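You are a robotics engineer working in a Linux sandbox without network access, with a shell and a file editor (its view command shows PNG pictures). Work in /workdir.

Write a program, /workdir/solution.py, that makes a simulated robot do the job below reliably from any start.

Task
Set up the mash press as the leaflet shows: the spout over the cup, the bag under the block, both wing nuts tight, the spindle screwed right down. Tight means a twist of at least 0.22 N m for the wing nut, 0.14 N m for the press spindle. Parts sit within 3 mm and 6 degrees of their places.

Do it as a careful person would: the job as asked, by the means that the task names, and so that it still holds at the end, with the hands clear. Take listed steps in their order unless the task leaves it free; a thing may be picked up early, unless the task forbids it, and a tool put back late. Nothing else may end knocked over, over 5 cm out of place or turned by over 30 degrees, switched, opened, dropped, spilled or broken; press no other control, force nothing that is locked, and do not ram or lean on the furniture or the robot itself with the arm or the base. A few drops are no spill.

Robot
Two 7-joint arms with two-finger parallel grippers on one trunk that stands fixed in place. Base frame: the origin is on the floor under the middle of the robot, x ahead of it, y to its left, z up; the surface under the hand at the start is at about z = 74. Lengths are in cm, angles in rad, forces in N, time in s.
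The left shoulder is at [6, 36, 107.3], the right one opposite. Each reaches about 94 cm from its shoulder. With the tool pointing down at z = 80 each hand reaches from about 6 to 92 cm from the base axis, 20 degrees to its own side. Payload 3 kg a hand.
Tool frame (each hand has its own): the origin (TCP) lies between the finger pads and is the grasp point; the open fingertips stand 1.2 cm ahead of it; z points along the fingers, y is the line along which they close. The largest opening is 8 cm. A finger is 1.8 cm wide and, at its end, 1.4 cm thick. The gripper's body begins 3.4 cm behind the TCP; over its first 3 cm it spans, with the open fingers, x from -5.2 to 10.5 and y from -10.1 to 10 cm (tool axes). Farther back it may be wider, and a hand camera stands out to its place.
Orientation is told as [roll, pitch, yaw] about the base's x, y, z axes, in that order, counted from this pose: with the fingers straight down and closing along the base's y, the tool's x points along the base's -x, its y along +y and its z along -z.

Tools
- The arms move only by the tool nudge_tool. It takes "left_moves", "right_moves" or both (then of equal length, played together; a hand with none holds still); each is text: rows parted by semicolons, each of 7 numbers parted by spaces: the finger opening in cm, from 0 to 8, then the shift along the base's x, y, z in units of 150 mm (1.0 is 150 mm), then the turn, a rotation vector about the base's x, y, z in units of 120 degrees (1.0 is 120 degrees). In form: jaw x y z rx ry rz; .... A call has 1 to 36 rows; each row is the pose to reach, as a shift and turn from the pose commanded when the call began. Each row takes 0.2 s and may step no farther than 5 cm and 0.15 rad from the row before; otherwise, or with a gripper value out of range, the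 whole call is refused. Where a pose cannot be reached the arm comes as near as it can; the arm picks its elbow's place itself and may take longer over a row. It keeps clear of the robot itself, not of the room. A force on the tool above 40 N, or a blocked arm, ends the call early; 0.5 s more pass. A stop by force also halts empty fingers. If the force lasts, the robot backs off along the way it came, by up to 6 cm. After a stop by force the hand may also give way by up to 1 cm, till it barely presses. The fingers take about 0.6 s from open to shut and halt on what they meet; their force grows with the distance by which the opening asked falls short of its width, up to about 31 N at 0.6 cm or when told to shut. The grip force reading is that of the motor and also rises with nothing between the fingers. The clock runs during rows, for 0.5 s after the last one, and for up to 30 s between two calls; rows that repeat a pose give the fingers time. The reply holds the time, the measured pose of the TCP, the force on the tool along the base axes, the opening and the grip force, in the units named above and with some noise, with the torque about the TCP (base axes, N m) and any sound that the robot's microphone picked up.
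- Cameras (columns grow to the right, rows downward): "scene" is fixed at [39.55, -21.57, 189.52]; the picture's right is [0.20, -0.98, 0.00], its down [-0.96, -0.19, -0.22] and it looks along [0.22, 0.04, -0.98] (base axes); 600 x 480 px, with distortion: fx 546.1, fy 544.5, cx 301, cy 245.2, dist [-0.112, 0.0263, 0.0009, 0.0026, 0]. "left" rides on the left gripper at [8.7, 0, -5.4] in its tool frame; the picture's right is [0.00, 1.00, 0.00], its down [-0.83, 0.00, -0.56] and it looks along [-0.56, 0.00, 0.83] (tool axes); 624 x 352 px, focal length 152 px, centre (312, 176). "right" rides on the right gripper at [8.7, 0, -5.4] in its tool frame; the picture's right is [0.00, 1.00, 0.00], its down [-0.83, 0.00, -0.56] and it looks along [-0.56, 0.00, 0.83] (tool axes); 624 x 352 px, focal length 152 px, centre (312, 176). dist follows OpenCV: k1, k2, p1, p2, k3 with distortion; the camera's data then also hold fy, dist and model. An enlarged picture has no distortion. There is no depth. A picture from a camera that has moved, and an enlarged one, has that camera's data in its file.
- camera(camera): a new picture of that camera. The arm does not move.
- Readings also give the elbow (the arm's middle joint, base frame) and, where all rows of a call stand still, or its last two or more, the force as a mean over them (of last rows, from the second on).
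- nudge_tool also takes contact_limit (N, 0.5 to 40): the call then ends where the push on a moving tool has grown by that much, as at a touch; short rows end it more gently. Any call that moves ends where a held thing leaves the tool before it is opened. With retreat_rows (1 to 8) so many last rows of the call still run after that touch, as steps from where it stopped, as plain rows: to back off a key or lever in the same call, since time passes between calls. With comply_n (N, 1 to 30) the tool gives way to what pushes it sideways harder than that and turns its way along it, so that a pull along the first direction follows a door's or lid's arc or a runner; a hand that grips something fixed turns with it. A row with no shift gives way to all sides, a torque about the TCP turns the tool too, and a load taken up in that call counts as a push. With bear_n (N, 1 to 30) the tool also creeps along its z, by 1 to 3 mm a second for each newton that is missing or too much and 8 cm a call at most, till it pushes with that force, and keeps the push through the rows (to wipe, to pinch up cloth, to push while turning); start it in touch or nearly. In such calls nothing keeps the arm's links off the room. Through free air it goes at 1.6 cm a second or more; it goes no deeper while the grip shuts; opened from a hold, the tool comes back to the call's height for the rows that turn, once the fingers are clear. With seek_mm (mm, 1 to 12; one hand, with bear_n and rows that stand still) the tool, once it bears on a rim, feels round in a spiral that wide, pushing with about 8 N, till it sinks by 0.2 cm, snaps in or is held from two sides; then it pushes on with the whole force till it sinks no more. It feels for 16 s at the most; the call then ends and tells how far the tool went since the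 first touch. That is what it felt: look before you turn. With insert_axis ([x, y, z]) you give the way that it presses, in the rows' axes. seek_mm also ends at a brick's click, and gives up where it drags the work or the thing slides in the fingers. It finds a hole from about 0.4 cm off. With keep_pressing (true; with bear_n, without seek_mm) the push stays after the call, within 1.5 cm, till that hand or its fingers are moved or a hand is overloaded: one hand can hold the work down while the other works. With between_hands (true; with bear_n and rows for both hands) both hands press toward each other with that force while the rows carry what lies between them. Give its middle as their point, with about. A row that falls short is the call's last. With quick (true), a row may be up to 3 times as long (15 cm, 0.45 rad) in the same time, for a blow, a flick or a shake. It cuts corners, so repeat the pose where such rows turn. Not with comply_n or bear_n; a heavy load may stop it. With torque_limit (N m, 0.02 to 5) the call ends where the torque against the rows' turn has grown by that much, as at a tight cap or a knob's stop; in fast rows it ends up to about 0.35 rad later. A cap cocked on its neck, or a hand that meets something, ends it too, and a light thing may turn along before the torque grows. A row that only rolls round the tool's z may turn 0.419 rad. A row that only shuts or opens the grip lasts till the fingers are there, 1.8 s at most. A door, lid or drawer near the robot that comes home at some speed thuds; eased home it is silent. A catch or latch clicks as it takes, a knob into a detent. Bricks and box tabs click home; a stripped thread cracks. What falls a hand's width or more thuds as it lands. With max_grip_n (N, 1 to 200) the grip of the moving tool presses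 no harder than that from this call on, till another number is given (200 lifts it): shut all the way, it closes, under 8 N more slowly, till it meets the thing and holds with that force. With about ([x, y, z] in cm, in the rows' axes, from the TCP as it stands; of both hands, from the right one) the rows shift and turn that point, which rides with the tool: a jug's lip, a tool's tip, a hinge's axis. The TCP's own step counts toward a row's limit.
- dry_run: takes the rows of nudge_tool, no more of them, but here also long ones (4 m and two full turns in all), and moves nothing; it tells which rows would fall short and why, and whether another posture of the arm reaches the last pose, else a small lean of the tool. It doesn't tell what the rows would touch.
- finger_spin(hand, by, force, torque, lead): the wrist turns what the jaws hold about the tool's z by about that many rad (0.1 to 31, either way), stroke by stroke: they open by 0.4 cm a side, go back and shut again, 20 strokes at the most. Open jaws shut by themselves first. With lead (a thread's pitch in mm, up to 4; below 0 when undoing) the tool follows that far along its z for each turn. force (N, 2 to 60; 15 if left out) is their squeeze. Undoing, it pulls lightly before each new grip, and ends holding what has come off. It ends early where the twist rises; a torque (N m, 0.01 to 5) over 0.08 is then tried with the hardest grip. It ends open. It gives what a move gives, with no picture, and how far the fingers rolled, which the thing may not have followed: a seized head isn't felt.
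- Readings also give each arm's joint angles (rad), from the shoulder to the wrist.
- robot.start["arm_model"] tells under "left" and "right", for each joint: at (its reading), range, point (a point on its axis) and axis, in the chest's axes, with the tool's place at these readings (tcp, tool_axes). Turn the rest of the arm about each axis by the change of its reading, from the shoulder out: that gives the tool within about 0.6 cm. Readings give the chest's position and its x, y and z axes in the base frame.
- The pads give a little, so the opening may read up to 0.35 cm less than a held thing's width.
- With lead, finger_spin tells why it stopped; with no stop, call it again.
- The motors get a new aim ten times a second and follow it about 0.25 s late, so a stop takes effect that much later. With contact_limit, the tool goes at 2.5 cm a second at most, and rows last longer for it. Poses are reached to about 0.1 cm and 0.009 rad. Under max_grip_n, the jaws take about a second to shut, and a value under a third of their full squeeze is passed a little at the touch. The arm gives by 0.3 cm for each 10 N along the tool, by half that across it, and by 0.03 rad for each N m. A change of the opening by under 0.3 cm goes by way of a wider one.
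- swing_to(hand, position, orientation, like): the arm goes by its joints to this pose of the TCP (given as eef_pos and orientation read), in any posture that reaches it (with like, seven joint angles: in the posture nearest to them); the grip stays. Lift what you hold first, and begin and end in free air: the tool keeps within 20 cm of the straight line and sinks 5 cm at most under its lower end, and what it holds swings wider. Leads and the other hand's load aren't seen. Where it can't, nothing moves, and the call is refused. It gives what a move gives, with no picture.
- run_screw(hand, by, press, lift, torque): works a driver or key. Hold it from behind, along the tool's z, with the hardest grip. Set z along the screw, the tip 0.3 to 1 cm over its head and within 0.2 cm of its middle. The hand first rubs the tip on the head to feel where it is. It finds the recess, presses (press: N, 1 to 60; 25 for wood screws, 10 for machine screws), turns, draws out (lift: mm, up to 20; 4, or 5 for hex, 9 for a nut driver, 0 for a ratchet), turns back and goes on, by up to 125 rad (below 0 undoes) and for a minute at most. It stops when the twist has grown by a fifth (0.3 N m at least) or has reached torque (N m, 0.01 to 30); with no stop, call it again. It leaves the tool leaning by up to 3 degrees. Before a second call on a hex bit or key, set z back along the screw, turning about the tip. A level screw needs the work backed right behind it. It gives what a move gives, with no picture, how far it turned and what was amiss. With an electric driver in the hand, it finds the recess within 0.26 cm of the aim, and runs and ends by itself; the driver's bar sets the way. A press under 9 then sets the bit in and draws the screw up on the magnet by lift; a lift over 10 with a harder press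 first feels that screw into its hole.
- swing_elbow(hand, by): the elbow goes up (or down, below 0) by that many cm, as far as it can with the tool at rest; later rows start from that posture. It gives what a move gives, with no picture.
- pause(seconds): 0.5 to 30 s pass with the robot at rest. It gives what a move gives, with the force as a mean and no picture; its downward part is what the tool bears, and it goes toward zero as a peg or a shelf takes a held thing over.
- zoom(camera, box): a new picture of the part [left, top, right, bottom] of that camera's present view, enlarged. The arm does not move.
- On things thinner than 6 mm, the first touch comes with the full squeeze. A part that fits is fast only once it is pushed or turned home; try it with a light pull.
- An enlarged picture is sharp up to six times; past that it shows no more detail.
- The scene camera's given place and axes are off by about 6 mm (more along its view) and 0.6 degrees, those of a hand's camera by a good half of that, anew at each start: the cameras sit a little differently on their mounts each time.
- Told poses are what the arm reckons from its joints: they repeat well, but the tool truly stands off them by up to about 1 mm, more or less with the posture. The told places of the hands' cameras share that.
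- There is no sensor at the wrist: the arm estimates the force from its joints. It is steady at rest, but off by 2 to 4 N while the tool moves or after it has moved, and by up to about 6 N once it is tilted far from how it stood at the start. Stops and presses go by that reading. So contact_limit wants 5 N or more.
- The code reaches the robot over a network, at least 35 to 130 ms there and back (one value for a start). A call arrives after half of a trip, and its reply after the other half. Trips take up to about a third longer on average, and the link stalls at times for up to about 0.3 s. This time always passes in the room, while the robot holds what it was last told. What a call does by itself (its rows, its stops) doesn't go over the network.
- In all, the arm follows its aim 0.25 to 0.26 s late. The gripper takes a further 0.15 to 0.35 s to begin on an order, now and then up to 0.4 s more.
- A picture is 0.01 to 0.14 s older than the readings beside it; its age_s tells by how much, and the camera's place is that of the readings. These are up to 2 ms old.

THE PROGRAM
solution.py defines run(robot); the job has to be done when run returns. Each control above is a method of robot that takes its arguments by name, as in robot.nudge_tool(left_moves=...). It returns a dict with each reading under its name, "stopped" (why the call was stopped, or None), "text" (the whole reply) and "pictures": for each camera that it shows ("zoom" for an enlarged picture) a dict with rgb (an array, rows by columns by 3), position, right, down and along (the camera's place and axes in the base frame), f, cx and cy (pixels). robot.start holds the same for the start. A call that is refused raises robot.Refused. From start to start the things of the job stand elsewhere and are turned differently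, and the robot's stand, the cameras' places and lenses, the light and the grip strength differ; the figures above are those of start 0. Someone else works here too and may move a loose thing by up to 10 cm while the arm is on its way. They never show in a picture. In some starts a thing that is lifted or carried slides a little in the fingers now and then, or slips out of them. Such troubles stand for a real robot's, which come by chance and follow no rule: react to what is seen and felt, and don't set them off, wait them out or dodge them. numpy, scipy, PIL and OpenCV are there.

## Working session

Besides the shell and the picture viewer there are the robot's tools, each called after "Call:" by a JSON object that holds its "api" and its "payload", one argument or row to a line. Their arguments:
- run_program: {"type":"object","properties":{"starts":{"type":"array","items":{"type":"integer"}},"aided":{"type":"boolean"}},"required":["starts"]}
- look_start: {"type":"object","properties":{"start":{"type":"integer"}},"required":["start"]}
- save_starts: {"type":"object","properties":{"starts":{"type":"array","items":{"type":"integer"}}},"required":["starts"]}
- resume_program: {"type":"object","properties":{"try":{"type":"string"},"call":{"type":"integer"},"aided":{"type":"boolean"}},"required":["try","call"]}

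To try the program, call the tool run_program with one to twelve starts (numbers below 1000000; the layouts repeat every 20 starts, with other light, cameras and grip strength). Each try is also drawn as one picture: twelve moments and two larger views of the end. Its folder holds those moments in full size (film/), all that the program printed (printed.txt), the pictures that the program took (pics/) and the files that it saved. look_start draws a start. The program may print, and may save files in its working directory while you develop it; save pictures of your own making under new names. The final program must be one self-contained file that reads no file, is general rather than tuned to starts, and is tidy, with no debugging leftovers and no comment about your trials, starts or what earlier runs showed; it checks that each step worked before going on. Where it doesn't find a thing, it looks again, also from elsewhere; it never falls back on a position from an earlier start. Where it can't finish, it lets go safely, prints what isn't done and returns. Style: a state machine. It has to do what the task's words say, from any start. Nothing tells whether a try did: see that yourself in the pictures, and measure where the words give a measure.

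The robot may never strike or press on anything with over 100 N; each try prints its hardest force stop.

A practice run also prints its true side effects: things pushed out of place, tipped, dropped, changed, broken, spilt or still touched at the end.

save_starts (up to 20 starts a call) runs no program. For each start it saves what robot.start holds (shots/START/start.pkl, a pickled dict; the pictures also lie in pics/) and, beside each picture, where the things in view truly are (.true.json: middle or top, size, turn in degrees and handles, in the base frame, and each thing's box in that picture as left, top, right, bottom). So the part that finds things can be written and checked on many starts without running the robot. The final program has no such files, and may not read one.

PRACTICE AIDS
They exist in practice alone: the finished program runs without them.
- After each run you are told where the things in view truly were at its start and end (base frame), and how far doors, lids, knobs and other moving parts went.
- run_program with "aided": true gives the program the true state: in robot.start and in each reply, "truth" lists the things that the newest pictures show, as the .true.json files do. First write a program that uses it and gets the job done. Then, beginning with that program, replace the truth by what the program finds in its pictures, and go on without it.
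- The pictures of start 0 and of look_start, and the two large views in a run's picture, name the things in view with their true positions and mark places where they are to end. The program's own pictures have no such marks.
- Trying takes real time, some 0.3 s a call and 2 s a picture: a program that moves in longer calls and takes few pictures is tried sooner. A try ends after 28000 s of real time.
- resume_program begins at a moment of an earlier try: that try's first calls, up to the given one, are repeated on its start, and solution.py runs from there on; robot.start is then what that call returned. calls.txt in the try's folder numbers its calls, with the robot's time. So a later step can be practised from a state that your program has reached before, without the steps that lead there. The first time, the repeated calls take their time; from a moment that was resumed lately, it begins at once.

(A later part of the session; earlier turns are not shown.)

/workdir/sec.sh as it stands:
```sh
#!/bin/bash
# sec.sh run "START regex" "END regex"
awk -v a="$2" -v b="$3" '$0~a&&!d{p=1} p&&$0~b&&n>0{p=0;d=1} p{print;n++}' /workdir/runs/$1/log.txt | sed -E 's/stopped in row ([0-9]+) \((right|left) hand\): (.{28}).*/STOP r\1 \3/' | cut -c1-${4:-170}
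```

```bash
cd /workdir && ./sec.sh 038_start8 "== PLAN pan" "== CARRY pan" 200; echo; ./sec.sh 038_start14 "== PLAN pan" "== SURVEY" 200
```

```text
== PLAN pan @49 t=127
   plan right hold 8 cost 0.6 grasp [61.37 15.26 75.8   0.16 -0.    0.  ] release [ 67.04 -15.79  80.3    1.92  -0.     0.  ] seats True cpu 0.7
== APPROACH pan @49 t=127
   #50 t=132 r n15 p=[61.31, 15.27, 81.78] o=[-0.004, 0.002, 0.159] F=[0.4, 1.9, 0.7] Tz=-0.13 w=1.61 el=118 q5=-0.1 
   belief 0.54 edge 0.75 colour 0.43 spill 0.05 views [51]
   place [62.44 11.71 75.  ] tilt 0.0 | true [62.5, 11.7, 75.0] yaw 169.0 tilt 0 err [-0.06  0.01  0.  ]
== GRIP pan @51 t=132
   #52 t=135 r n3 p=[61.28, 15.32, 78.34] o=[-0.002, 0.0, 0.166] F=[-0.9, -0.4, 0.8] Tz=-0.11 w=1.61 el=116 q5=-0.1 
   #53 t=138 r n10 p=[61.24, 15.34, 75.8] o=[0.0, -0.004, 0.159] F=[-0.1, 0.0, 0.9] Tz=-0.15 w=1.61 el=115 q5=-0.1 
   #54 t=139 r n1 p=[61.24, 15.34, 75.8] o=[0.0, -0.004, 0.159] F=[0.1, -0.2, 1.2] Tz=-0.14 w=0.0 el=115 q5=-0.1 
   #55 t=140 r n1 p=[61.24, 15.34, 75.8] o=[0.0, -0.004, 0.159] F=[0.0, -0.2, 1.1] Tz=-0.14 w=1.49 el=115 q5=-0.1 
   #56 t=142 r n3 p=[61.28, 15.31, 81.78] o=[0.0, -0.004, 0.159] F=[0.9, 0.2, 1.7] Tz=-0.28 w=1.49 el=118 q5=-0.1 
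pan: could not grip it
   place [62.44 11.71 75.  ] tilt 0.0 | true [68.9, 8.2, 75.0] yaw 169.0 tilt 0 err [-6.46  3.51  0.  ]
== SEARCH pan @56 t=142
   #57 t=144 r n8 p=[62.11, 9.99, 100.99] o=[0.0, 0.0, 0.192] F=[-0.7, 0.8, 1.3] Tz=-0.25 w=1.49 el=128 q5=-0.1 
   #59 t=148 r n16 p=[62.15, 10.02, 101.01] o=[0.005, 0.007, 1.787] F=[-0.2, 0.9, 1.5] Tz=-0.11 w=1.49 el=128 q5=-0.3 
   place [68.95  8.3  75.  ] tilt 0.0 | true [68.9, 8.2, 75.0] yaw 169.0 tilt 0 err [0.05 0.1  0.  ]
== PLAN pan @60 t=148
   plan right hold 8 cost 0.9 grasp [67.74 11.87 75.8   0.17 -0.    0.  ] release [ 67.04 -15.79  80.3    1.92  -0.     0.  ] seats True cpu 0.7
== APPROACH pan @60 t=148
   #61 t=155 r n16 p=[67.74, 11.83, 81.8] o=[0.0, -0.002, 0.173] F=[-0.4, -0.2, 1.0] Tz=-0.3 w=1.49 el=114 q5=-0.1 
   belief 0.53 edge 0.76 colour 0.41 spill 0.04 views [62]
   place [68.87  8.25 75.  ] tilt 0.0 | true [68.9, 8.2, 75.0] yaw 169.0 tilt 0 err [-0.03  0.05  0.  ]
== GRIP pan @62 t=155
   #63 t=158 r n3 p=[67.69, 11.78, 78.3] o=[0.0, -0.002, 0.164] F=[0.2, 0.4, 1.6] Tz=-0.29 w=1.49 el=112 q5=-0.1 
   #64 t=160 r n10 p=[67.68, 11.82, 75.8] o=[0.0, -0.002, 0.164] F=[0.0, 1.2, 1.6] Tz=-0.22 w=1.49 el=110 q5=-0.1 
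   #65 t=162 r n1 p=[67.69, 11.82, 75.81] o=[0.0, -0.002, 0.174] F=[1.0, 1.7, 1.9] Tz=-0.22 w=0.36 el=110 q5=-0.1 
   place [68.99  8.25 75.01] tilt 0.1 | true [69.0, 8.3, 75.0] yaw 170.0 tilt 0 err [-0.01 -0.05  0.01]

== PLAN pan @49 t=128
   plan right hold 7 cost 1.5 grasp [70.42  9.64 75.8   4.07 -0.    0.  ] release [71.93 -7.14 80.3   1.22 -0.    0.  ] seats True cpu 0.8
== APPROACH pan @49 t=128
   #50 t=136 r n25 p=[70.44, 9.64, 81.78] o=[0.0, 0.0, -2.218] F=[1.3, -0.2, -0.8] Tz=-0.01 w=1.65 el=111 q5=-0.6 
   belief 0.50 edge 0.73 colour 0.41 spill 0.07 views [51]
   place [67.68 12.28 75.  ] tilt 0.0 | true [67.8, 12.5, 75.0] yaw 78.0 tilt 0 err [-0.12 -0.22  0.  ]
== GRIP pan @51 t=136
   #52 t=138 r n3 p=[70.25, 9.52, 78.33] o=[0.0, 0.002, -2.248] F=[1.2, -1.6, -1.4] Tz=0.06 w=1.63 el=109 q5=-0.6 
   #53 t=142 r n10 p=[70.21, 9.49, 75.77] o=[-0.002, 0.0, -2.248] F=[1.1, -0.7, -1.1] Tz=0.02 w=1.63 el=108 q5=-0.6 
   #54 t=142 r n1 p=[70.21, 9.49, 75.77] o=[-0.002, 0.0, -2.248] F=[1.3, -0.1, -0.8] Tz=0.04 w=0.38 el=108 q5=-0.6 
   place [67.61 12.07 74.98] tilt 0.1 | true [67.8, 12.4, 75.0] yaw 79.0 tilt 0 err [-0.19 -0.33 -0.02]
== CARRY pan @55 t=142
   #56 t=150 r n31 p=[71.95, -7.13, 83.52] o=[0.0, 0.002, 1.227] F=[1.1, -0.1, -1.0] Tz=-0.12 w=0.38 el=123 q5=-0.1 
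== SEAT pan @56 t=150
   held [75.25 -8.71 82.72] tilt 0.1 | true [75.3, -9.2, 82.8] yaw -82.0 tilt 0 err [-0.05  0.49 -0.08] slid 0.11 change [ 0.03 -0.08 -0.01 -0.19 -0.04 -0.24] 
   own  [75.26 -8.74 82.74] tilt 0.4 | true [75.3, -9.2, 82.8] yaw -82.0 tilt 0 err [-0.04  0.46 -0.06]
   #58 t=151 r n2 p=[71.91, -7.57, 82.59] o=[0.002, -0.006, 1.271] F=[-0.2, 0.0, -0.7] Tz=0.01 w=0.38 el=123 q5=-0.2 
   #59 t=152 r n5 p=[71.9, -7.5, 81.74] o=[0.003, -0.006, 1.271] F=[0.4, 0.3, -1.0] Tz=0.02 w=0.38 el=122 q5=-0.2 
   #60 t=155 r n8 p=[71.92, -7.46, 80.26] o=[-0.001, 0.003, 1.272] F=[0.5, -0.4, 2.4] Tz=0.11 w=0.38 el=121 q5=-0.2 
   #61 t=157 r n1 p=[71.92, -7.45, 80.26] o=[-0.002, 0.005, 1.271] F=[0.9, -0.7, -0.7] Tz=0.06 w=1.48 el=121 q5=-0.2 
   #62 t=158 r n3 p=[71.86, -7.5, 81.52] o=[-0.002, 0.005, 1.271] F=[1.5, -0.3, -1.2] Tz=-0.23 w=1.48 el=122 q5=-0.2 
== INSPECT pan @62 t=158
   #63 t=160 r n7 p=[75.13, -9.64, 97.49] o=[-0.002, -0.004, 1.464] F=[2.0, -0.8, -0.6] Tz=-0.05 w=1.48 el=126 q5=-0.2 
   #65 t=164 r n16 p=[75.13, -9.62, 97.45] o=[0.003, -0.003, -0.133] F=[1.1, -1.4, 1.7] Tz=0.01 w=1.48 el=126 q5=0.0 
   seen [ 77.49 -10.64  79.53] tilt 0.7 | true [75.5, -9.3, 79.5] yaw -79.0 tilt 0 err [ 1.99 -1.34  0.03] off seat [  0.12  -0.05   0.04   0.73   0.21 104.37]
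   belief 0.64 edge 0.89 colour 0.48 spill 0.02 views [64, 66]
pan: it sits askew
== PLAN pan @66 t=164
   plan right hold 3 cost 1.2 grasp [71.77 -9.42 80.4   1.65 -0.    0.01] release [53.87  9.37 80.4   0.08  0.01  0.  ] seats False cpu 8.1
== APPROACH pan @66 t=164
   #67 t=182 r n17 p=[71.73, -9.45, 86.32] o=[0.01, 0.002, 1.646] F=[0.9, 0.9, 0.7] Tz=-0.04 w=1.48 el=125 q5=-0.2 
   belief 0.54 edge 0.81 colour 0.38 spill 0.03 views [68]
   place [ 77.46 -10.68  79.53] tilt 0.7 | true [75.5, -9.3, 79.5] yaw -79.0 tilt 0 err [ 1.96 -1.38  0.03]
== GRIP pan @68 t=182
   #69 t=184 r n3 p=[71.69, -9.57, 82.84] o=[0.012, 0.002, 1.663] F=[1.7, 0.3, -0.2] Tz=0.06 w=1.48 el=123 q5=-0.2 
   #70 t=187 r n10 p=[71.7, -9.57, 80.91] o=[0.012, 0.002, 1.663] F=[1.4, -1.1, 0.7] Tz=-0.06 w=1.48 el=122 q5=-0.3 STOP r10 the force on the tool change
   #71 t=188 r n3 p=[71.69, -9.57, 86.91] o=[0.01, 0.002, 1.663] F=[1.1, -0.5, 1.3] Tz=-0.21 w=1.48 el=125 q5=-0.2 
pan: could not grip it
   place [ 77.46 -10.68  79.53] tilt 0.7 | true [75.5, -9.3, 79.5] yaw -79.0 tilt 0 err [ 1.96 -1.38  0.03]
== SEARCH pan @71 t=188
   #72 t=190 r n7 p=[75.15, -9.68, 101.0] o=[0.0, 0.0, 1.463] F=[0.0, 0.8, 0.2] Tz=0.06 w=1.48 el=126 q5=-0.2 
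   #74 t=194 r n16 p=[75.21, -9.74, 100.97] o=[-0.004, 0.0, -0.136] F=[2.0, 0.9, -0.8] Tz=-0.15 w=1.48 el=127 q5=-0.0 
```

```bash
cd /workdir && for s in 7 9 8 18 14; do echo "## $s"; awk '/== SEAT nut|== SEAT spindle/{print $2,$3,$4; p=1; next} /^==/{p=0} p&&/^   (own|held)/{print}' runs/038_start$s/log.txt | sed 's/ slid.*//; s/\] tilt/]/; s/| true//' | awk '/^SEAT/{h=$0; next} /held/{a=$0; sub(/.*err/,"",a); next} {print h,$0," heldErr",a}' | cut -c1-150; done; grep -n "40 N\|above\|blocked" runs/038_start14/log.txt | cut -c1-250
```

```text
## 7
SEAT nut @188    own  [ 71.93 -21.89  97.34] 0.4  [72.0, -21.9, 97.3] yaw -135.0 tilt 0 err [-0.07  0.01  0.04]  heldErr  [-0.05 -0.02  0.03]
SEAT nut @286    own  [71.96 -6.31 97.38] 0.8  [72.0, -6.3, 97.3] yaw -135.0 tilt 0 err [-0.04 -0.01  0.08]  heldErr  [0.07 0.05 0.  ]
SEAT nut @292    own  [72.02 -6.15 96.72] 0.7  [72.1, -6.1, 96.6] yaw -135.0 tilt 0 err [-0.08 -0.05  0.12]  heldErr  [-0.05 -0.05  0.18]
SEAT nut @298    own  [72.22 -6.13 96.79] 1.7  [72.3, -6.1, 96.7] yaw -135.0 tilt 1 err [-0.08 -0.03  0.09]  heldErr  [-0.1  -0.09  0.1 ]
SEAT nut @304    own  [72.16 -6.04 96.84] 2.9  [72.2, -6.0, 96.8] yaw -135.0 tilt 2 err [-0.04 -0.04  0.04]  heldErr  [-0.05 -0.    0.  ]
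SEAT nut @310    own  [71.93 -5.96 96.79] 2.2  [72.0, -6.0, 96.7] yaw -135.0 tilt 1 err [-0.07  0.04  0.09]  heldErr  [-0.05  0.    0.11]
SEAT spindle @423    own  [ 72.08 -14.02 100.05] 0.6  [72.0, -14.0, 100.2] yaw 101.0 tilt 0 err [ 0.08 -0.02 -0.15]  heldErr  [ 0.01  0.01 -0.15]
## 9
SEAT nut @184    own  [ 67.12 -26.71  97.37] 1.2  [67.1, -26.7, 97.4] yaw -146.0 tilt 0 err [ 0.02 -0.01 -0.03]  heldErr  [ 0.08  0.04 -0.06]
SEAT nut @276    own  [ 67.02 -11.25  97.43] 1.0  [67.1, -11.2, 97.4] yaw -135.0 tilt 0 err [-0.08 -0.05  0.03]  heldErr  [-0.01  0.05 -0.09]
SEAT nut @282    own  [ 66.89 -11.15  96.78] 0.5  [67.0, -11.1, 96.7] yaw -135.0 tilt 1 err [-0.11 -0.05  0.08]  heldErr  [-0.07 -0.02  0.1 ]
SEAT nut @288    own  [ 67.21 -11.13  96.8 ] 0.6  [67.2, -11.1, 96.8] yaw -135.0 tilt 1 err [ 0.01 -0.03 -0.  ]  heldErr  [-0.05 -0.1   0.06]
SEAT nut @294    own  [ 66.99 -11.04  96.85] 2.3  [67.0, -11.0, 96.8] yaw -135.0 tilt 1 err [-0.01 -0.04  0.05]  heldErr  [ 0.02 -0.01 -0.01]
SEAT nut @300    own  [ 66.93 -10.94  96.8 ] 0.9  [67.0, -10.9, 96.8] yaw -135.0 tilt 1 err [-0.07 -0.04  0.  ]  heldErr  [-0.09 -0.04  0.05]
SEAT nut @306    own  [ 66.76 -11.04  96.81] 0.6  [66.8, -10.9, 96.7] yaw -135.0 tilt 2 err [-0.04 -0.14  0.11]  heldErr  [ 0.01 -0.12  0.06]
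SEAT spindle @426    own  [ 67.14 -19.16 100.15] 2.4  [67.0, -19.0, 100.2] yaw -146.0 tilt 0 err [ 0.14 -0.16 -0.05]  heldErr  [ 0.03  0.04 -0.03]
## 8
SEAT nut @202    own  [ 72.03 -21.75  97.26] 0.9  [72.1, -21.8, 97.2] yaw 34.0 tilt 0 err [-0.07  0.05  0.06]  heldErr  [-0.05  0.05  0.07]
SEAT nut @299    own  [72.24 -6.22 97.21] 0.5  [72.1, -6.3, 97.3] yaw 180.0 tilt 0 err [ 0.14  0.08 -0.09]  heldErr  [ 0.05  0.07 -0.  ]
SEAT spindle @402    own  [ 72.19 -13.86 100.17] 0.4  [72.1, -13.9, 100.3] yaw 101.0 tilt 0 err [ 0.09  0.04 -0.13]  heldErr  [-0.06 -0.01 -0.21]
## 18
SEAT nut @183    own  [ 72.11 -21.86  97.44] 0.8  [72.1, -21.8, 97.4] yaw -146.0 tilt 0 err [ 0.01 -0.06  0.04]  heldErr  [ 0.14  0.03 -0.09]
SEAT nut @310    own  [71.99 -6.27 97.27] 1.2  [72.0, -6.2, 97.3] yaw 45.0 tilt 0 err [-0.01 -0.07 -0.03]  heldErr  [ 0.02 -0.1   0.  ]
SEAT spindle @422    own  [ 72.15 -14.02 100.1 ] 0.7  [72.1, -14.0, 100.2] yaw 101.0 tilt 0 err [ 0.05 -0.02 -0.1 ]  heldErr  [-0.02 -0.07 -0.11]
## 14
SEAT nut @244    own  [ 76.83 -16.81  97.32] 1.3  [76.9, -16.9, 97.3] yaw 34.0 tilt 0 err [-0.07  0.09  0.02]  heldErr  [-0.01  0.15 -0.01]
SEAT nut @335    own  [76.83 -1.11 97.37] 1.5  [77.0, -1.2, 97.3] yaw -135.0 tilt 0 err [-0.17  0.09  0.07]  heldErr  [-0.1   0.11  0.05]
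SEAT spindle @435    own  [ 76.92  -8.72 100.19] 1.6  [77.0, -8.7, 100.3] yaw -161.0 tilt 2 err [-0.08 -0.02 -0.11]  heldErr  [ 0.04 -0.17 -0.01]
638:   #545 t=1047 r n1 p=[77.11, -8.9, 97.89] o=[0.005, 0.005, -0.192] F=[-0.2, 2.5, 0.3] Tz=0.12 w=4.22 el=124 q5=-0.0 stopped in row 1 (right hand): the force on the tool passed its limit at 40 N (the readings are from after the stops so far: 5, t
```

```bash
cd /workdir && sed -n 596,660p runs/038_start14/log.txt | sed 's/o=\[[^,]*,[^,]*,/yaw/; s/el=.*q5=[-0-9.]*//; s/stopped in row/STOP/; s/(right hand): the//' | cut -c1-150; grep -n "passed its limit" runs/038_start14/log.txt | cut -c1-60,170-500; ./sec.sh 038_start7 "== SEAT nut @286" "== SEAT nut @304" 150
```

```text
   #503 t=996 r n9 p=[77.76, -9.29, 97.27] yaw 2.805] F=[-0.2, 0.4, -0.7] Tz=0.08 w=6.23   stops so far: 3, the hardest at 43 N
   #504 t=999 r n1 p=[77.81, -9.11, 97.29] yaw 2.798] F=[6.1, 3.8, 0.0] Tz=0.06 w=4.33   stops so far: 3, the hardest at 43 N
   #505 t=1002 r n9 p=[76.69, -8.77, 97.13] yaw -0.337] F=[-8.3, 5.8, -7.9] Tz=0.08 w=4.24   stops so far: 3, the hardest at 43 N
   #506 t=1004 r n1 p=[76.68, -8.76, 97.13] yaw -0.339] F=[0.7, -0.9, -0.1] Tz=0.06 w=6.23   stops so far: 3, the hardest at 43 N
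   #507 t=1006 r n10 p=[77.58, -9.64, 98.42] yaw 2.817] F=[0.3, -0.9, 0.0] Tz=0.1 w=6.23   stops so far: 3, the hardest at 43 N
   #508 t=1009 r n1 p=[77.68, -9.13, 98.45] yaw 2.81] F=[11.8, 10.6, 0.4] Tz=-0.06 w=4.24   stops so far: 3, the hardest at 43 N
   #509 t=1011 r n9 p=[76.72, -9.34, 98.27] yaw 0.943] F=[-1.3, 0.4, 1.5] Tz=0.21 w=4.24  STOP 6  torque grew by the amount asked; the commanded pose 
   #510 t=1012 r n1 p=[76.85, -9.17, 98.14] yaw 0.883] F=[-15.4, -3.2, 9.9] Tz=0.2 w=4.24   stops so far: 3, the hardest at 43 N
   #511 t=1013 r n1 p=[77.03, -8.94, 97.97] yaw 0.82] F=[-21.8, -1.8, 14.0] Tz=0.21 w=4.24   stops so far: 3, the hardest at 43 N
   #512 t=1014 r n1 p=[77.03, -8.94, 97.97] yaw 0.764] F=[-20.7, -1.6, 14.2] Tz=0.14 w=4.24   stops so far: 3, the hardest at 43 N
   #513 t=1015 r n1 p=[77.03, -8.93, 97.96] yaw 0.707] F=[-26.5, -2.5, 17.3] Tz=0.1 w=4.24   stops so far: 3, the hardest at 43 N
   #514 t=1016 r n1 p=[77.04, -8.93, 97.96] yaw 0.647] F=[-24.8, 0.1, 17.5] Tz=0.09 w=4.24   stops so far: 3, the hardest at 43 N
   #515 t=1016 r n1 p=[77.03, -8.92, 97.95] yaw 0.588] F=[-25.9, -0.3, 18.8] Tz=0.08 w=4.24   stops so far: 3, the hardest at 43 N
   #516 t=1017 r n1 p=[77.04, -8.92, 97.95] yaw 0.522] F=[-27.9, -0.4, 19.7] Tz=0.07 w=4.24   stops so far: 3, the hardest at 43 N
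   #517 t=1018 r n1 p=[77.04, -8.92, 97.94] yaw 0.463] F=[-29.7, 1.6, 21.9] Tz=0.18 w=4.24   stops so far: 3, the hardest at 43 N
   #518 t=1019 r n1 p=[77.04, -8.9, 97.94] yaw 0.417] F=[-7.5, -2.4, 4.2] Tz=0.05 w=4.24  STOP 1  force on the tool passed its limit at 41 N (the read
   #519 t=1020 r n1 p=[77.04, -8.91, 97.94] yaw 0.351] F=[-10.1, 1.0, 6.7] Tz=0.01 w=4.24   stops so far: 4, the hardest at 43 N
   #520 t=1020 r n1 p=[77.04, -8.9, 97.94] yaw 0.285] F=[-11.5, 1.2, 7.8] Tz=0.11 w=4.24   stops so far: 4, the hardest at 43 N
   #521 t=1021 r n1 p=[77.04, -8.9, 97.93] yaw 0.225] F=[-13.6, 1.1, 9.6] Tz=0.08 w=4.24   stops so far: 4, the hardest at 43 N
   #522 t=1022 r n1 p=[77.04, -8.9, 97.93] yaw 0.169] F=[-14.9, 2.8, 11.0] Tz=0.16 w=4.24   stops so far: 4, the hardest at 43 N
   #523 t=1023 r n1 p=[77.04, -8.9, 97.93] yaw 0.108] F=[-14.8, 3.7, 9.2] Tz=0.18 w=4.24   stops so far: 4, the hardest at 43 N
   #524 t=1024 r n1 p=[77.05, -8.9, 97.92] yaw 0.047] F=[-15.8, 5.1, 12.6] Tz=0.13 w=4.24   stops so far: 4, the hardest at 43 N
   #525 t=1024 r n1 p=[77.05, -8.9, 97.92] yaw 0.047] F=[-16.2, 5.1, 13.2] Tz=0.13 w=4.24   stops so far: 4, the hardest at 43 N
   #526 t=1025 r n2 p=[77.05, -8.88, 97.91] yaw -0.333] F=[-18.1, 5.4, 14.2] Tz=-0.01 w=4.24   stops so far: 4, the hardest at 43 N
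   #527 t=1027 r n1 p=[77.03, -8.88, 97.91] yaw -0.333] F=[1.5, -1.4, 0.8] Tz=0.03 w=6.23   stops so far: 4, the hardest at 43 N
   #528 t=1030 r n9 p=[77.65, -9.78, 96.99] yaw 2.801] F=[1.7, -0.2, -0.1] Tz=0.15 w=6.23   stops so far: 4, the hardest at 43 N
   #529 t=1032 r n1 p=[77.63, -9.1, 97.03] yaw 2.805] F=[8.8, 12.3, 1.3] Tz=0.02 w=4.86   stops so far: 4, the hardest at 43 N
   #530 t=1034 r n10 p=[76.65, -9.2, 96.89] yaw 0.658] F=[4.1, 1.6, 1.0] Tz=0.16 w=4.81  STOP 8  torque grew by the amount asked; the commanded pose i
   #531 t=1035 r n1 p=[76.68, -9.15, 96.91] yaw 0.604] F=[-12.8, -1.7, -9.8] Tz=0.19 w=4.81   stops so far: 4, the hardest at 43 N
   #532 t=1036 r n1 p=[77.39, -8.72, 98.12] yaw 0.534] F=[-2.4, 7.4, -0.6] Tz=-0.13 w=4.24   stops so far: 4, the hardest at 43 N
   #533 t=1038 r n1 p=[77.39, -8.74, 98.11] yaw 0.482] F=[8.1, 15.3, -0.3] Tz=-0.11 w=4.22   stops so far: 4, the hardest at 43 N
   #534 t=1038 r n1 p=[77.27, -8.83, 98.1] yaw 0.417] F=[13.4, 23.1, 3.7] Tz=-0.02 w=4.24   stops so far: 4, the hardest at 43 N
   #535 t=1039 r n1 p=[77.15, -8.87, 98.06] yaw 0.363] F=[12.0, 25.5, 8.4] Tz=0.04 w=4.24   stops so far: 4, the hardest at 43 N
   #536 t=1040 r n1 p=[77.12, -8.88, 98.04] yaw 0.304] F=[9.2, 26.3, 10.5] Tz=0.08 w=4.24   stops so far: 4, the hardest at 43 N
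   #537 t=1041 r n1 p=[77.11, -8.89, 98.02] yaw 0.242] F=[8.5, 26.6, 11.8] Tz=0.12 w=4.24   stops so far: 4, the hardest at 43 N
   #538 t=1042 r n1 p=[77.11, -8.9, 98.01] yaw 0.183] F=[8.2, 28.8, 12.4] Tz=0.13 w=4.24   stops so far: 4, the hardest at 43 N
   #539 t=1042 r n1 p=[77.11, -8.9, 97.98] yaw 0.119] F=[5.3, 28.8, 15.0] Tz=0.12 w=4.24   stops so far: 4, the hardest at 43 N
   #540 t=1043 r n1 p=[77.1, -8.91, 97.97] yaw 0.056] F=[8.5, 30.9, 15.1] Tz=0.14 w=4.24   stops so far: 4, the hardest at 43 N
   #541 t=1044 r n1 p=[77.1, -8.91, 97.96] yaw 0.0] F=[5.0, 31.5, 16.4] Tz=0.08 w=4.24   stops so far: 4, the hardest at 43 N
   #542 t=1044 r n1 p=[77.1, -8.91, 97.94] yaw -0.056] F=[7.0, 32.8, 17.3] Tz=0.03 w=4.24   stops so far: 4, the hardest at 43 N
   #543 t=1045 r n1 p=[77.09, -8.91, 97.93] yaw -0.119] F=[4.4, 32.9, 16.5] Tz=0.09 w=4.24   stops so far: 4, the hardest at 43 N
   #544 t=1046 r n1 p=[77.09, -8.91, 97.92] yaw -0.18] F=[3.6, 32.3, 18.4] Tz=0.1 w=4.24   stops so far: 4, the hardest at 43 N
   #545 t=1047 r n1 p=[77.11, -8.9, 97.89] yaw -0.192] F=[-0.2, 2.5, 0.3] Tz=0.12 w=4.22  STOP 1  force on the tool passed its limit at 40 N (the read
   #546 t=1048 r n1 p=[77.11, -9.03, 97.8] yaw -0.194] F=[1.3, 0.1, 0.7] Tz=0.06 w=6.21   stops so far: 5, the hardest at 43 N
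   #547 t=1050 r n9 p=[77.17, -9.18, 97.64] yaw 2.902] F=[1.2, -0.1, 0.1] Tz=0.09 w=6.21   stops so far: 5, the hardest at 43 N
   #548 t=1053 r n1 p=[77.18, -8.91, 97.68] yaw 2.897] F=[2.2, 5.2, 0.1] Tz=0.06 w=4.24   stops so far: 5, the hardest at 43 N
   #549 t=1055 r n10 p=[76.97, -8.87, 97.51] yaw -0.328] F=[-3.7, 6.4, -0.1] Tz=0.1 w=4.24   stops so far: 5, the hardest at 43 N
   #550 t=1056 r n1 p=[76.96, -8.86, 97.51] yaw -0.33] F=[0.3, 0.4, 0.0] Tz=0.09 w=6.23   stops so far: 5, the hardest at 43 N
   #551 t=1059 r n9 p=[77.28, -9.42, 97.81] yaw 2.801] F=[1.5, 0.0, 0.6] Tz=0.04 w=6.23   stops so far: 5, the hardest at 43 N
   #552 t=1061 r n1 p=[77.35, -9.0, 97.79] yaw 2.805] F=[10.5, 10.9, 0.0] Tz=-0.05 w=4.24   stops so far: 5, the hardest at 43 N
   #553 t=1062 r n9 p=[77.07, -9.21, 97.72] yaw 1.571] F=[0.7, -0.6, 0.0] Tz=0.25 w=4.24  STOP 5  torque grew by the amount asked; the commanded pose 
   #554 t=1063 r n1 p=[77.06, -9.21, 97.72] yaw 1.512] F=[-5.0, -2.9, 1.2] Tz=0.44 w=4.24   stops so far: 5, the hardest at 43 N
   #558 t=1067 r n1 p=[77.04, -9.2, 97.72] yaw 1.454] F=[-8.0, -5.3, 1.8] Tz=0.41 w=4.24   stops so far: 5, the hardest at 43 N
   #562 t=1071 r n1 p=[77.02, -9.2, 97.71] yaw 1.393] F=[-7.1, -3.5, 2.6] Tz=0.43 w=4.24   stops so far: 5, the hardest at 43 N
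   #566 t=1075 r n1 p=[77.03, -9.16, 97.7] yaw 1.347] F=[-10.7, -4.4, 2.1] Tz=0.87 w=4.28   stops so far: 5, the hardest at 43 N
   #570 t=1079 r n1 p=[77.02, -9.17, 97.7] yaw 1.349] F=[1.5, -0.6, 0.7] Tz=0.15 w=6.17   stops so far: 5, the hardest at 43 N
   #571 t=1080 r n2 p=[77.36, -9.11, 101.67] yaw 1.323] F=[1.1, 0.8, -0.6] Tz=0.04 w=6.17   stops so far: 5, the hardest at 43 N
== INSPECT spindle @571 t=1080
   #572 t=1082 r n5 p=[75.38, -9.84, 106.36] yaw 1.45] F=[1.6, 0.8, 1.3] Tz=-0.03 w=6.17   stops so far: 5, the hardest at 43 N
   #574 t=1086 r n16 p=[75.29, -9.82, 106.36] yaw -0.143] F=[0.8, -0.3, 1.0] Tz=0.15 w=6.17   stops so far: 5, the hardest at 43 N
   seen [77.16 -8.75 92.8 ] tilt 2.4 | true [77.1, -8.9, 93.2] yaw -161.0 tilt 0 err [ 0.06  0.15 -0.4 ] off seat [ 0.19  0.45 -0.4   0.66 -2.28  0.19
   belief 0.54 edge 0.53 colour 0.59 spill 0.03 views [573, 575]
== CHOOSE spindle @575 t=1086
== FINISH  @575 t=1086
   #576 t=1091 r n18 p=[34.03, -50.0, 111.96] yaw -0.007] F=[1.4, -1.7, 1.1] Tz=0.03 w=6.17   stops so far: 5, the hardest at 43 N
580:   #487 t=980 r n1 p=[77.02, -9.5, 98.32] o=[0.007, 0.00ool passed its limit at 42 N (the readings are from after the stops so far: 1, the hardest at 42 N
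583:   #490 t=983 r n1 p=[76.94, -9.38, 98.33] o=[0.007, 0.0tool passed its limit at 43 N (the readings are from after the stops so far: 2, the hardest at 43 N
588:   #495 t=987 r n1 p=[76.89, -9.19, 98.29] o=[0.007, 0.0tool passed its limit at 42 N (the readings are from after the stops so far: 3, the hardest at 43 N
611:   #518 t=1019 r n1 p=[77.04, -8.9, 97.94] o=[0.005, -0. tool passed its limit at 41 N (the readings are from after the stops so far: 4, the hardest at 43 N
638:   #545 t=1047 r n1 p=[77.11, -8.9, 97.89] o=[0.005, 0.0tool passed its limit at 40 N (the readings are from after the stops so far: 5, the hardest at 43 N
== SEAT nut @286 t=628
   held [72.07 -6.25 97.3 ] tilt 0.2 | true [72.0, -6.3, 97.3] yaw -135.0 tilt 0 err [0.07 0.05 0.  ] slid 0.21 change [-0.17  0.04  0.11 -0.09  0.37 
   own  [71.96 -6.31 97.38] tilt 0.8 | true [72.0, -6.3, 97.3] yaw -135.0 tilt 0 err [-0.04 -0.01  0.08]
   #289 t=630 r n2 p=[72.01, -6.19, 96.6] o=[0.003, -0.014, 0.782] F=[-1.4, -0.7, -0.3] Tz=0.07 w=1.8 el=127 q5=-0.2 
   #290 t=632 r n5 p=[72.05, -6.15, 95.68] o=[0.003, -0.014, 0.782] F=[0.2, -0.1, 0.2] Tz=-0.07 w=1.8 el=127 q5=-0.2 
   #291 t=634 r n9 p=[72.07, -6.16, 94.91] o=[0.003, -0.016, 0.782] F=[-2.7, -1.6, -1.0] Tz=0.01 w=1.8 el=127 q5=-0.2 STOP r7 the force on the tool ch
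   #292 t=635 r n5 p=[72.09, -6.12, 97.0] o=[0.003, -0.014, 0.782] F=[0.2, -0.2, -1.8] Tz=-0.06 w=1.8 el=127 q5=-0.2 
== SEAT nut @292 t=635
   held [72.05 -6.15 96.78] tilt 0.0 | true [72.1, -6.1, 96.6] yaw -135.0 tilt 0 err [-0.05 -0.05  0.18] slid 0.09 change [-0.03  0.03 -0.06  0.26  0.
   own  [72.02 -6.15 96.72] tilt 0.7 | true [72.1, -6.1, 96.6] yaw -135.0 tilt 0 err [-0.08 -0.05  0.12]
   #295 t=637 r n2 p=[72.16, -6.2, 96.66] o=[-0.002, -0.025, 0.782] F=[0.3, -0.6, -0.9] Tz=0.18 w=1.8 el=127 q5=-0.2 
   #296 t=639 r n5 p=[72.21, -6.18, 95.77] o=[-0.002, -0.025, 0.782] F=[-0.2, -0.8, -0.8] Tz=-0.05 w=1.8 el=127 q5=-0.2 
   #297 t=641 r n9 p=[72.12, -6.21, 94.94] o=[0.0, -0.025, 0.782] F=[-0.5, -1.1, -0.6] Tz=0.04 w=1.8 el=127 q5=-0.2 STOP r6 the force on the tool chan
   #298 t=642 r n5 p=[72.26, -6.16, 97.08] o=[-0.002, -0.025, 0.782] F=[0.2, 0.1, -0.7] Tz=-0.17 w=1.8 el=127 q5=-0.2 
== SEAT nut @298 t=642
   held [72.2  -6.19 96.8 ] tilt 0.1 | true [72.3, -6.1, 96.7] yaw -135.0 tilt 1 err [-0.1  -0.09  0.1 ] slid 0.10 change [ 0.03  0.04 -0.01  0.78  1.
   own  [72.22 -6.13 96.79] tilt 1.7 | true [72.3, -6.1, 96.7] yaw -135.0 tilt 1 err [-0.08 -0.03  0.09]
   #301 t=644 r n2 p=[72.12, -6.08, 96.79] o=[-0.015, -0.054, 0.783] F=[-0.2, -0.7, -1.2] Tz=0.04 w=1.8 el=128 q5=-0.2 
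   #302 t=646 r n5 p=[72.13, -6.08, 95.76] o=[-0.015, -0.054, 0.783] F=[-0.1, -0.1, -1.0] Tz=-0.16 w=1.8 el=128 q5=-0.2 
   #303 t=648 r n9 p=[72.11, -6.13, 94.96] o=[-0.014, -0.053, 0.784] F=[1.1, -0.1, -0.1] Tz=-0.06 w=1.8 el=127 q5=-0.2 STOP r6 the force on the tool c
   #304 t=649 r n5 p=[72.18, -6.03, 97.09] o=[-0.017, -0.046, 0.784] F=[0.0, -0.5, -0.7] Tz=-0.03 w=1.8 el=128 q5=-0.2 
```

```bash
cd /workdir; ls; wc -l src/*.py
```

```text
__pycache__
build.sh
calib_test.py
dev.json
dev.py
devlib.py
ed.py
expl.py
geo.py
hooks.py
last.sh
lay.py
lib_now.py
m1.py
m2.py
m3.py
m4.py
m5.py
meas.py
mont.py
pics
runs
sec.sh
shots
showlog.py
solution.py
src
src_v1
start0
summ.py
t1.py
t_arm.py
t_cal.py
t_close.py
t_col.py
t_det.py
t_dim.py
t_g.py
t_leaf.py
t_low.py
t_low2.py
t_map.py
t_mem.py
t_mill.py
t_moved.py
t_opt.py
t_path.py
t_plan.py
t_show.py
t_sp.py
t_tone.py
t_top.py
t_v.py
t_why.py
t_world.py
tmp
   22 src/00_head.py
   93 src/10_geometry.py
  162 src/20_shapes.py
  162 src/25_things.py
  310 src/30_view.py
  153 src/40_arm.py
   97 src/50_scene.py
  237 src/60_plan.py
  358 src/70_job.py
 1594 total
```

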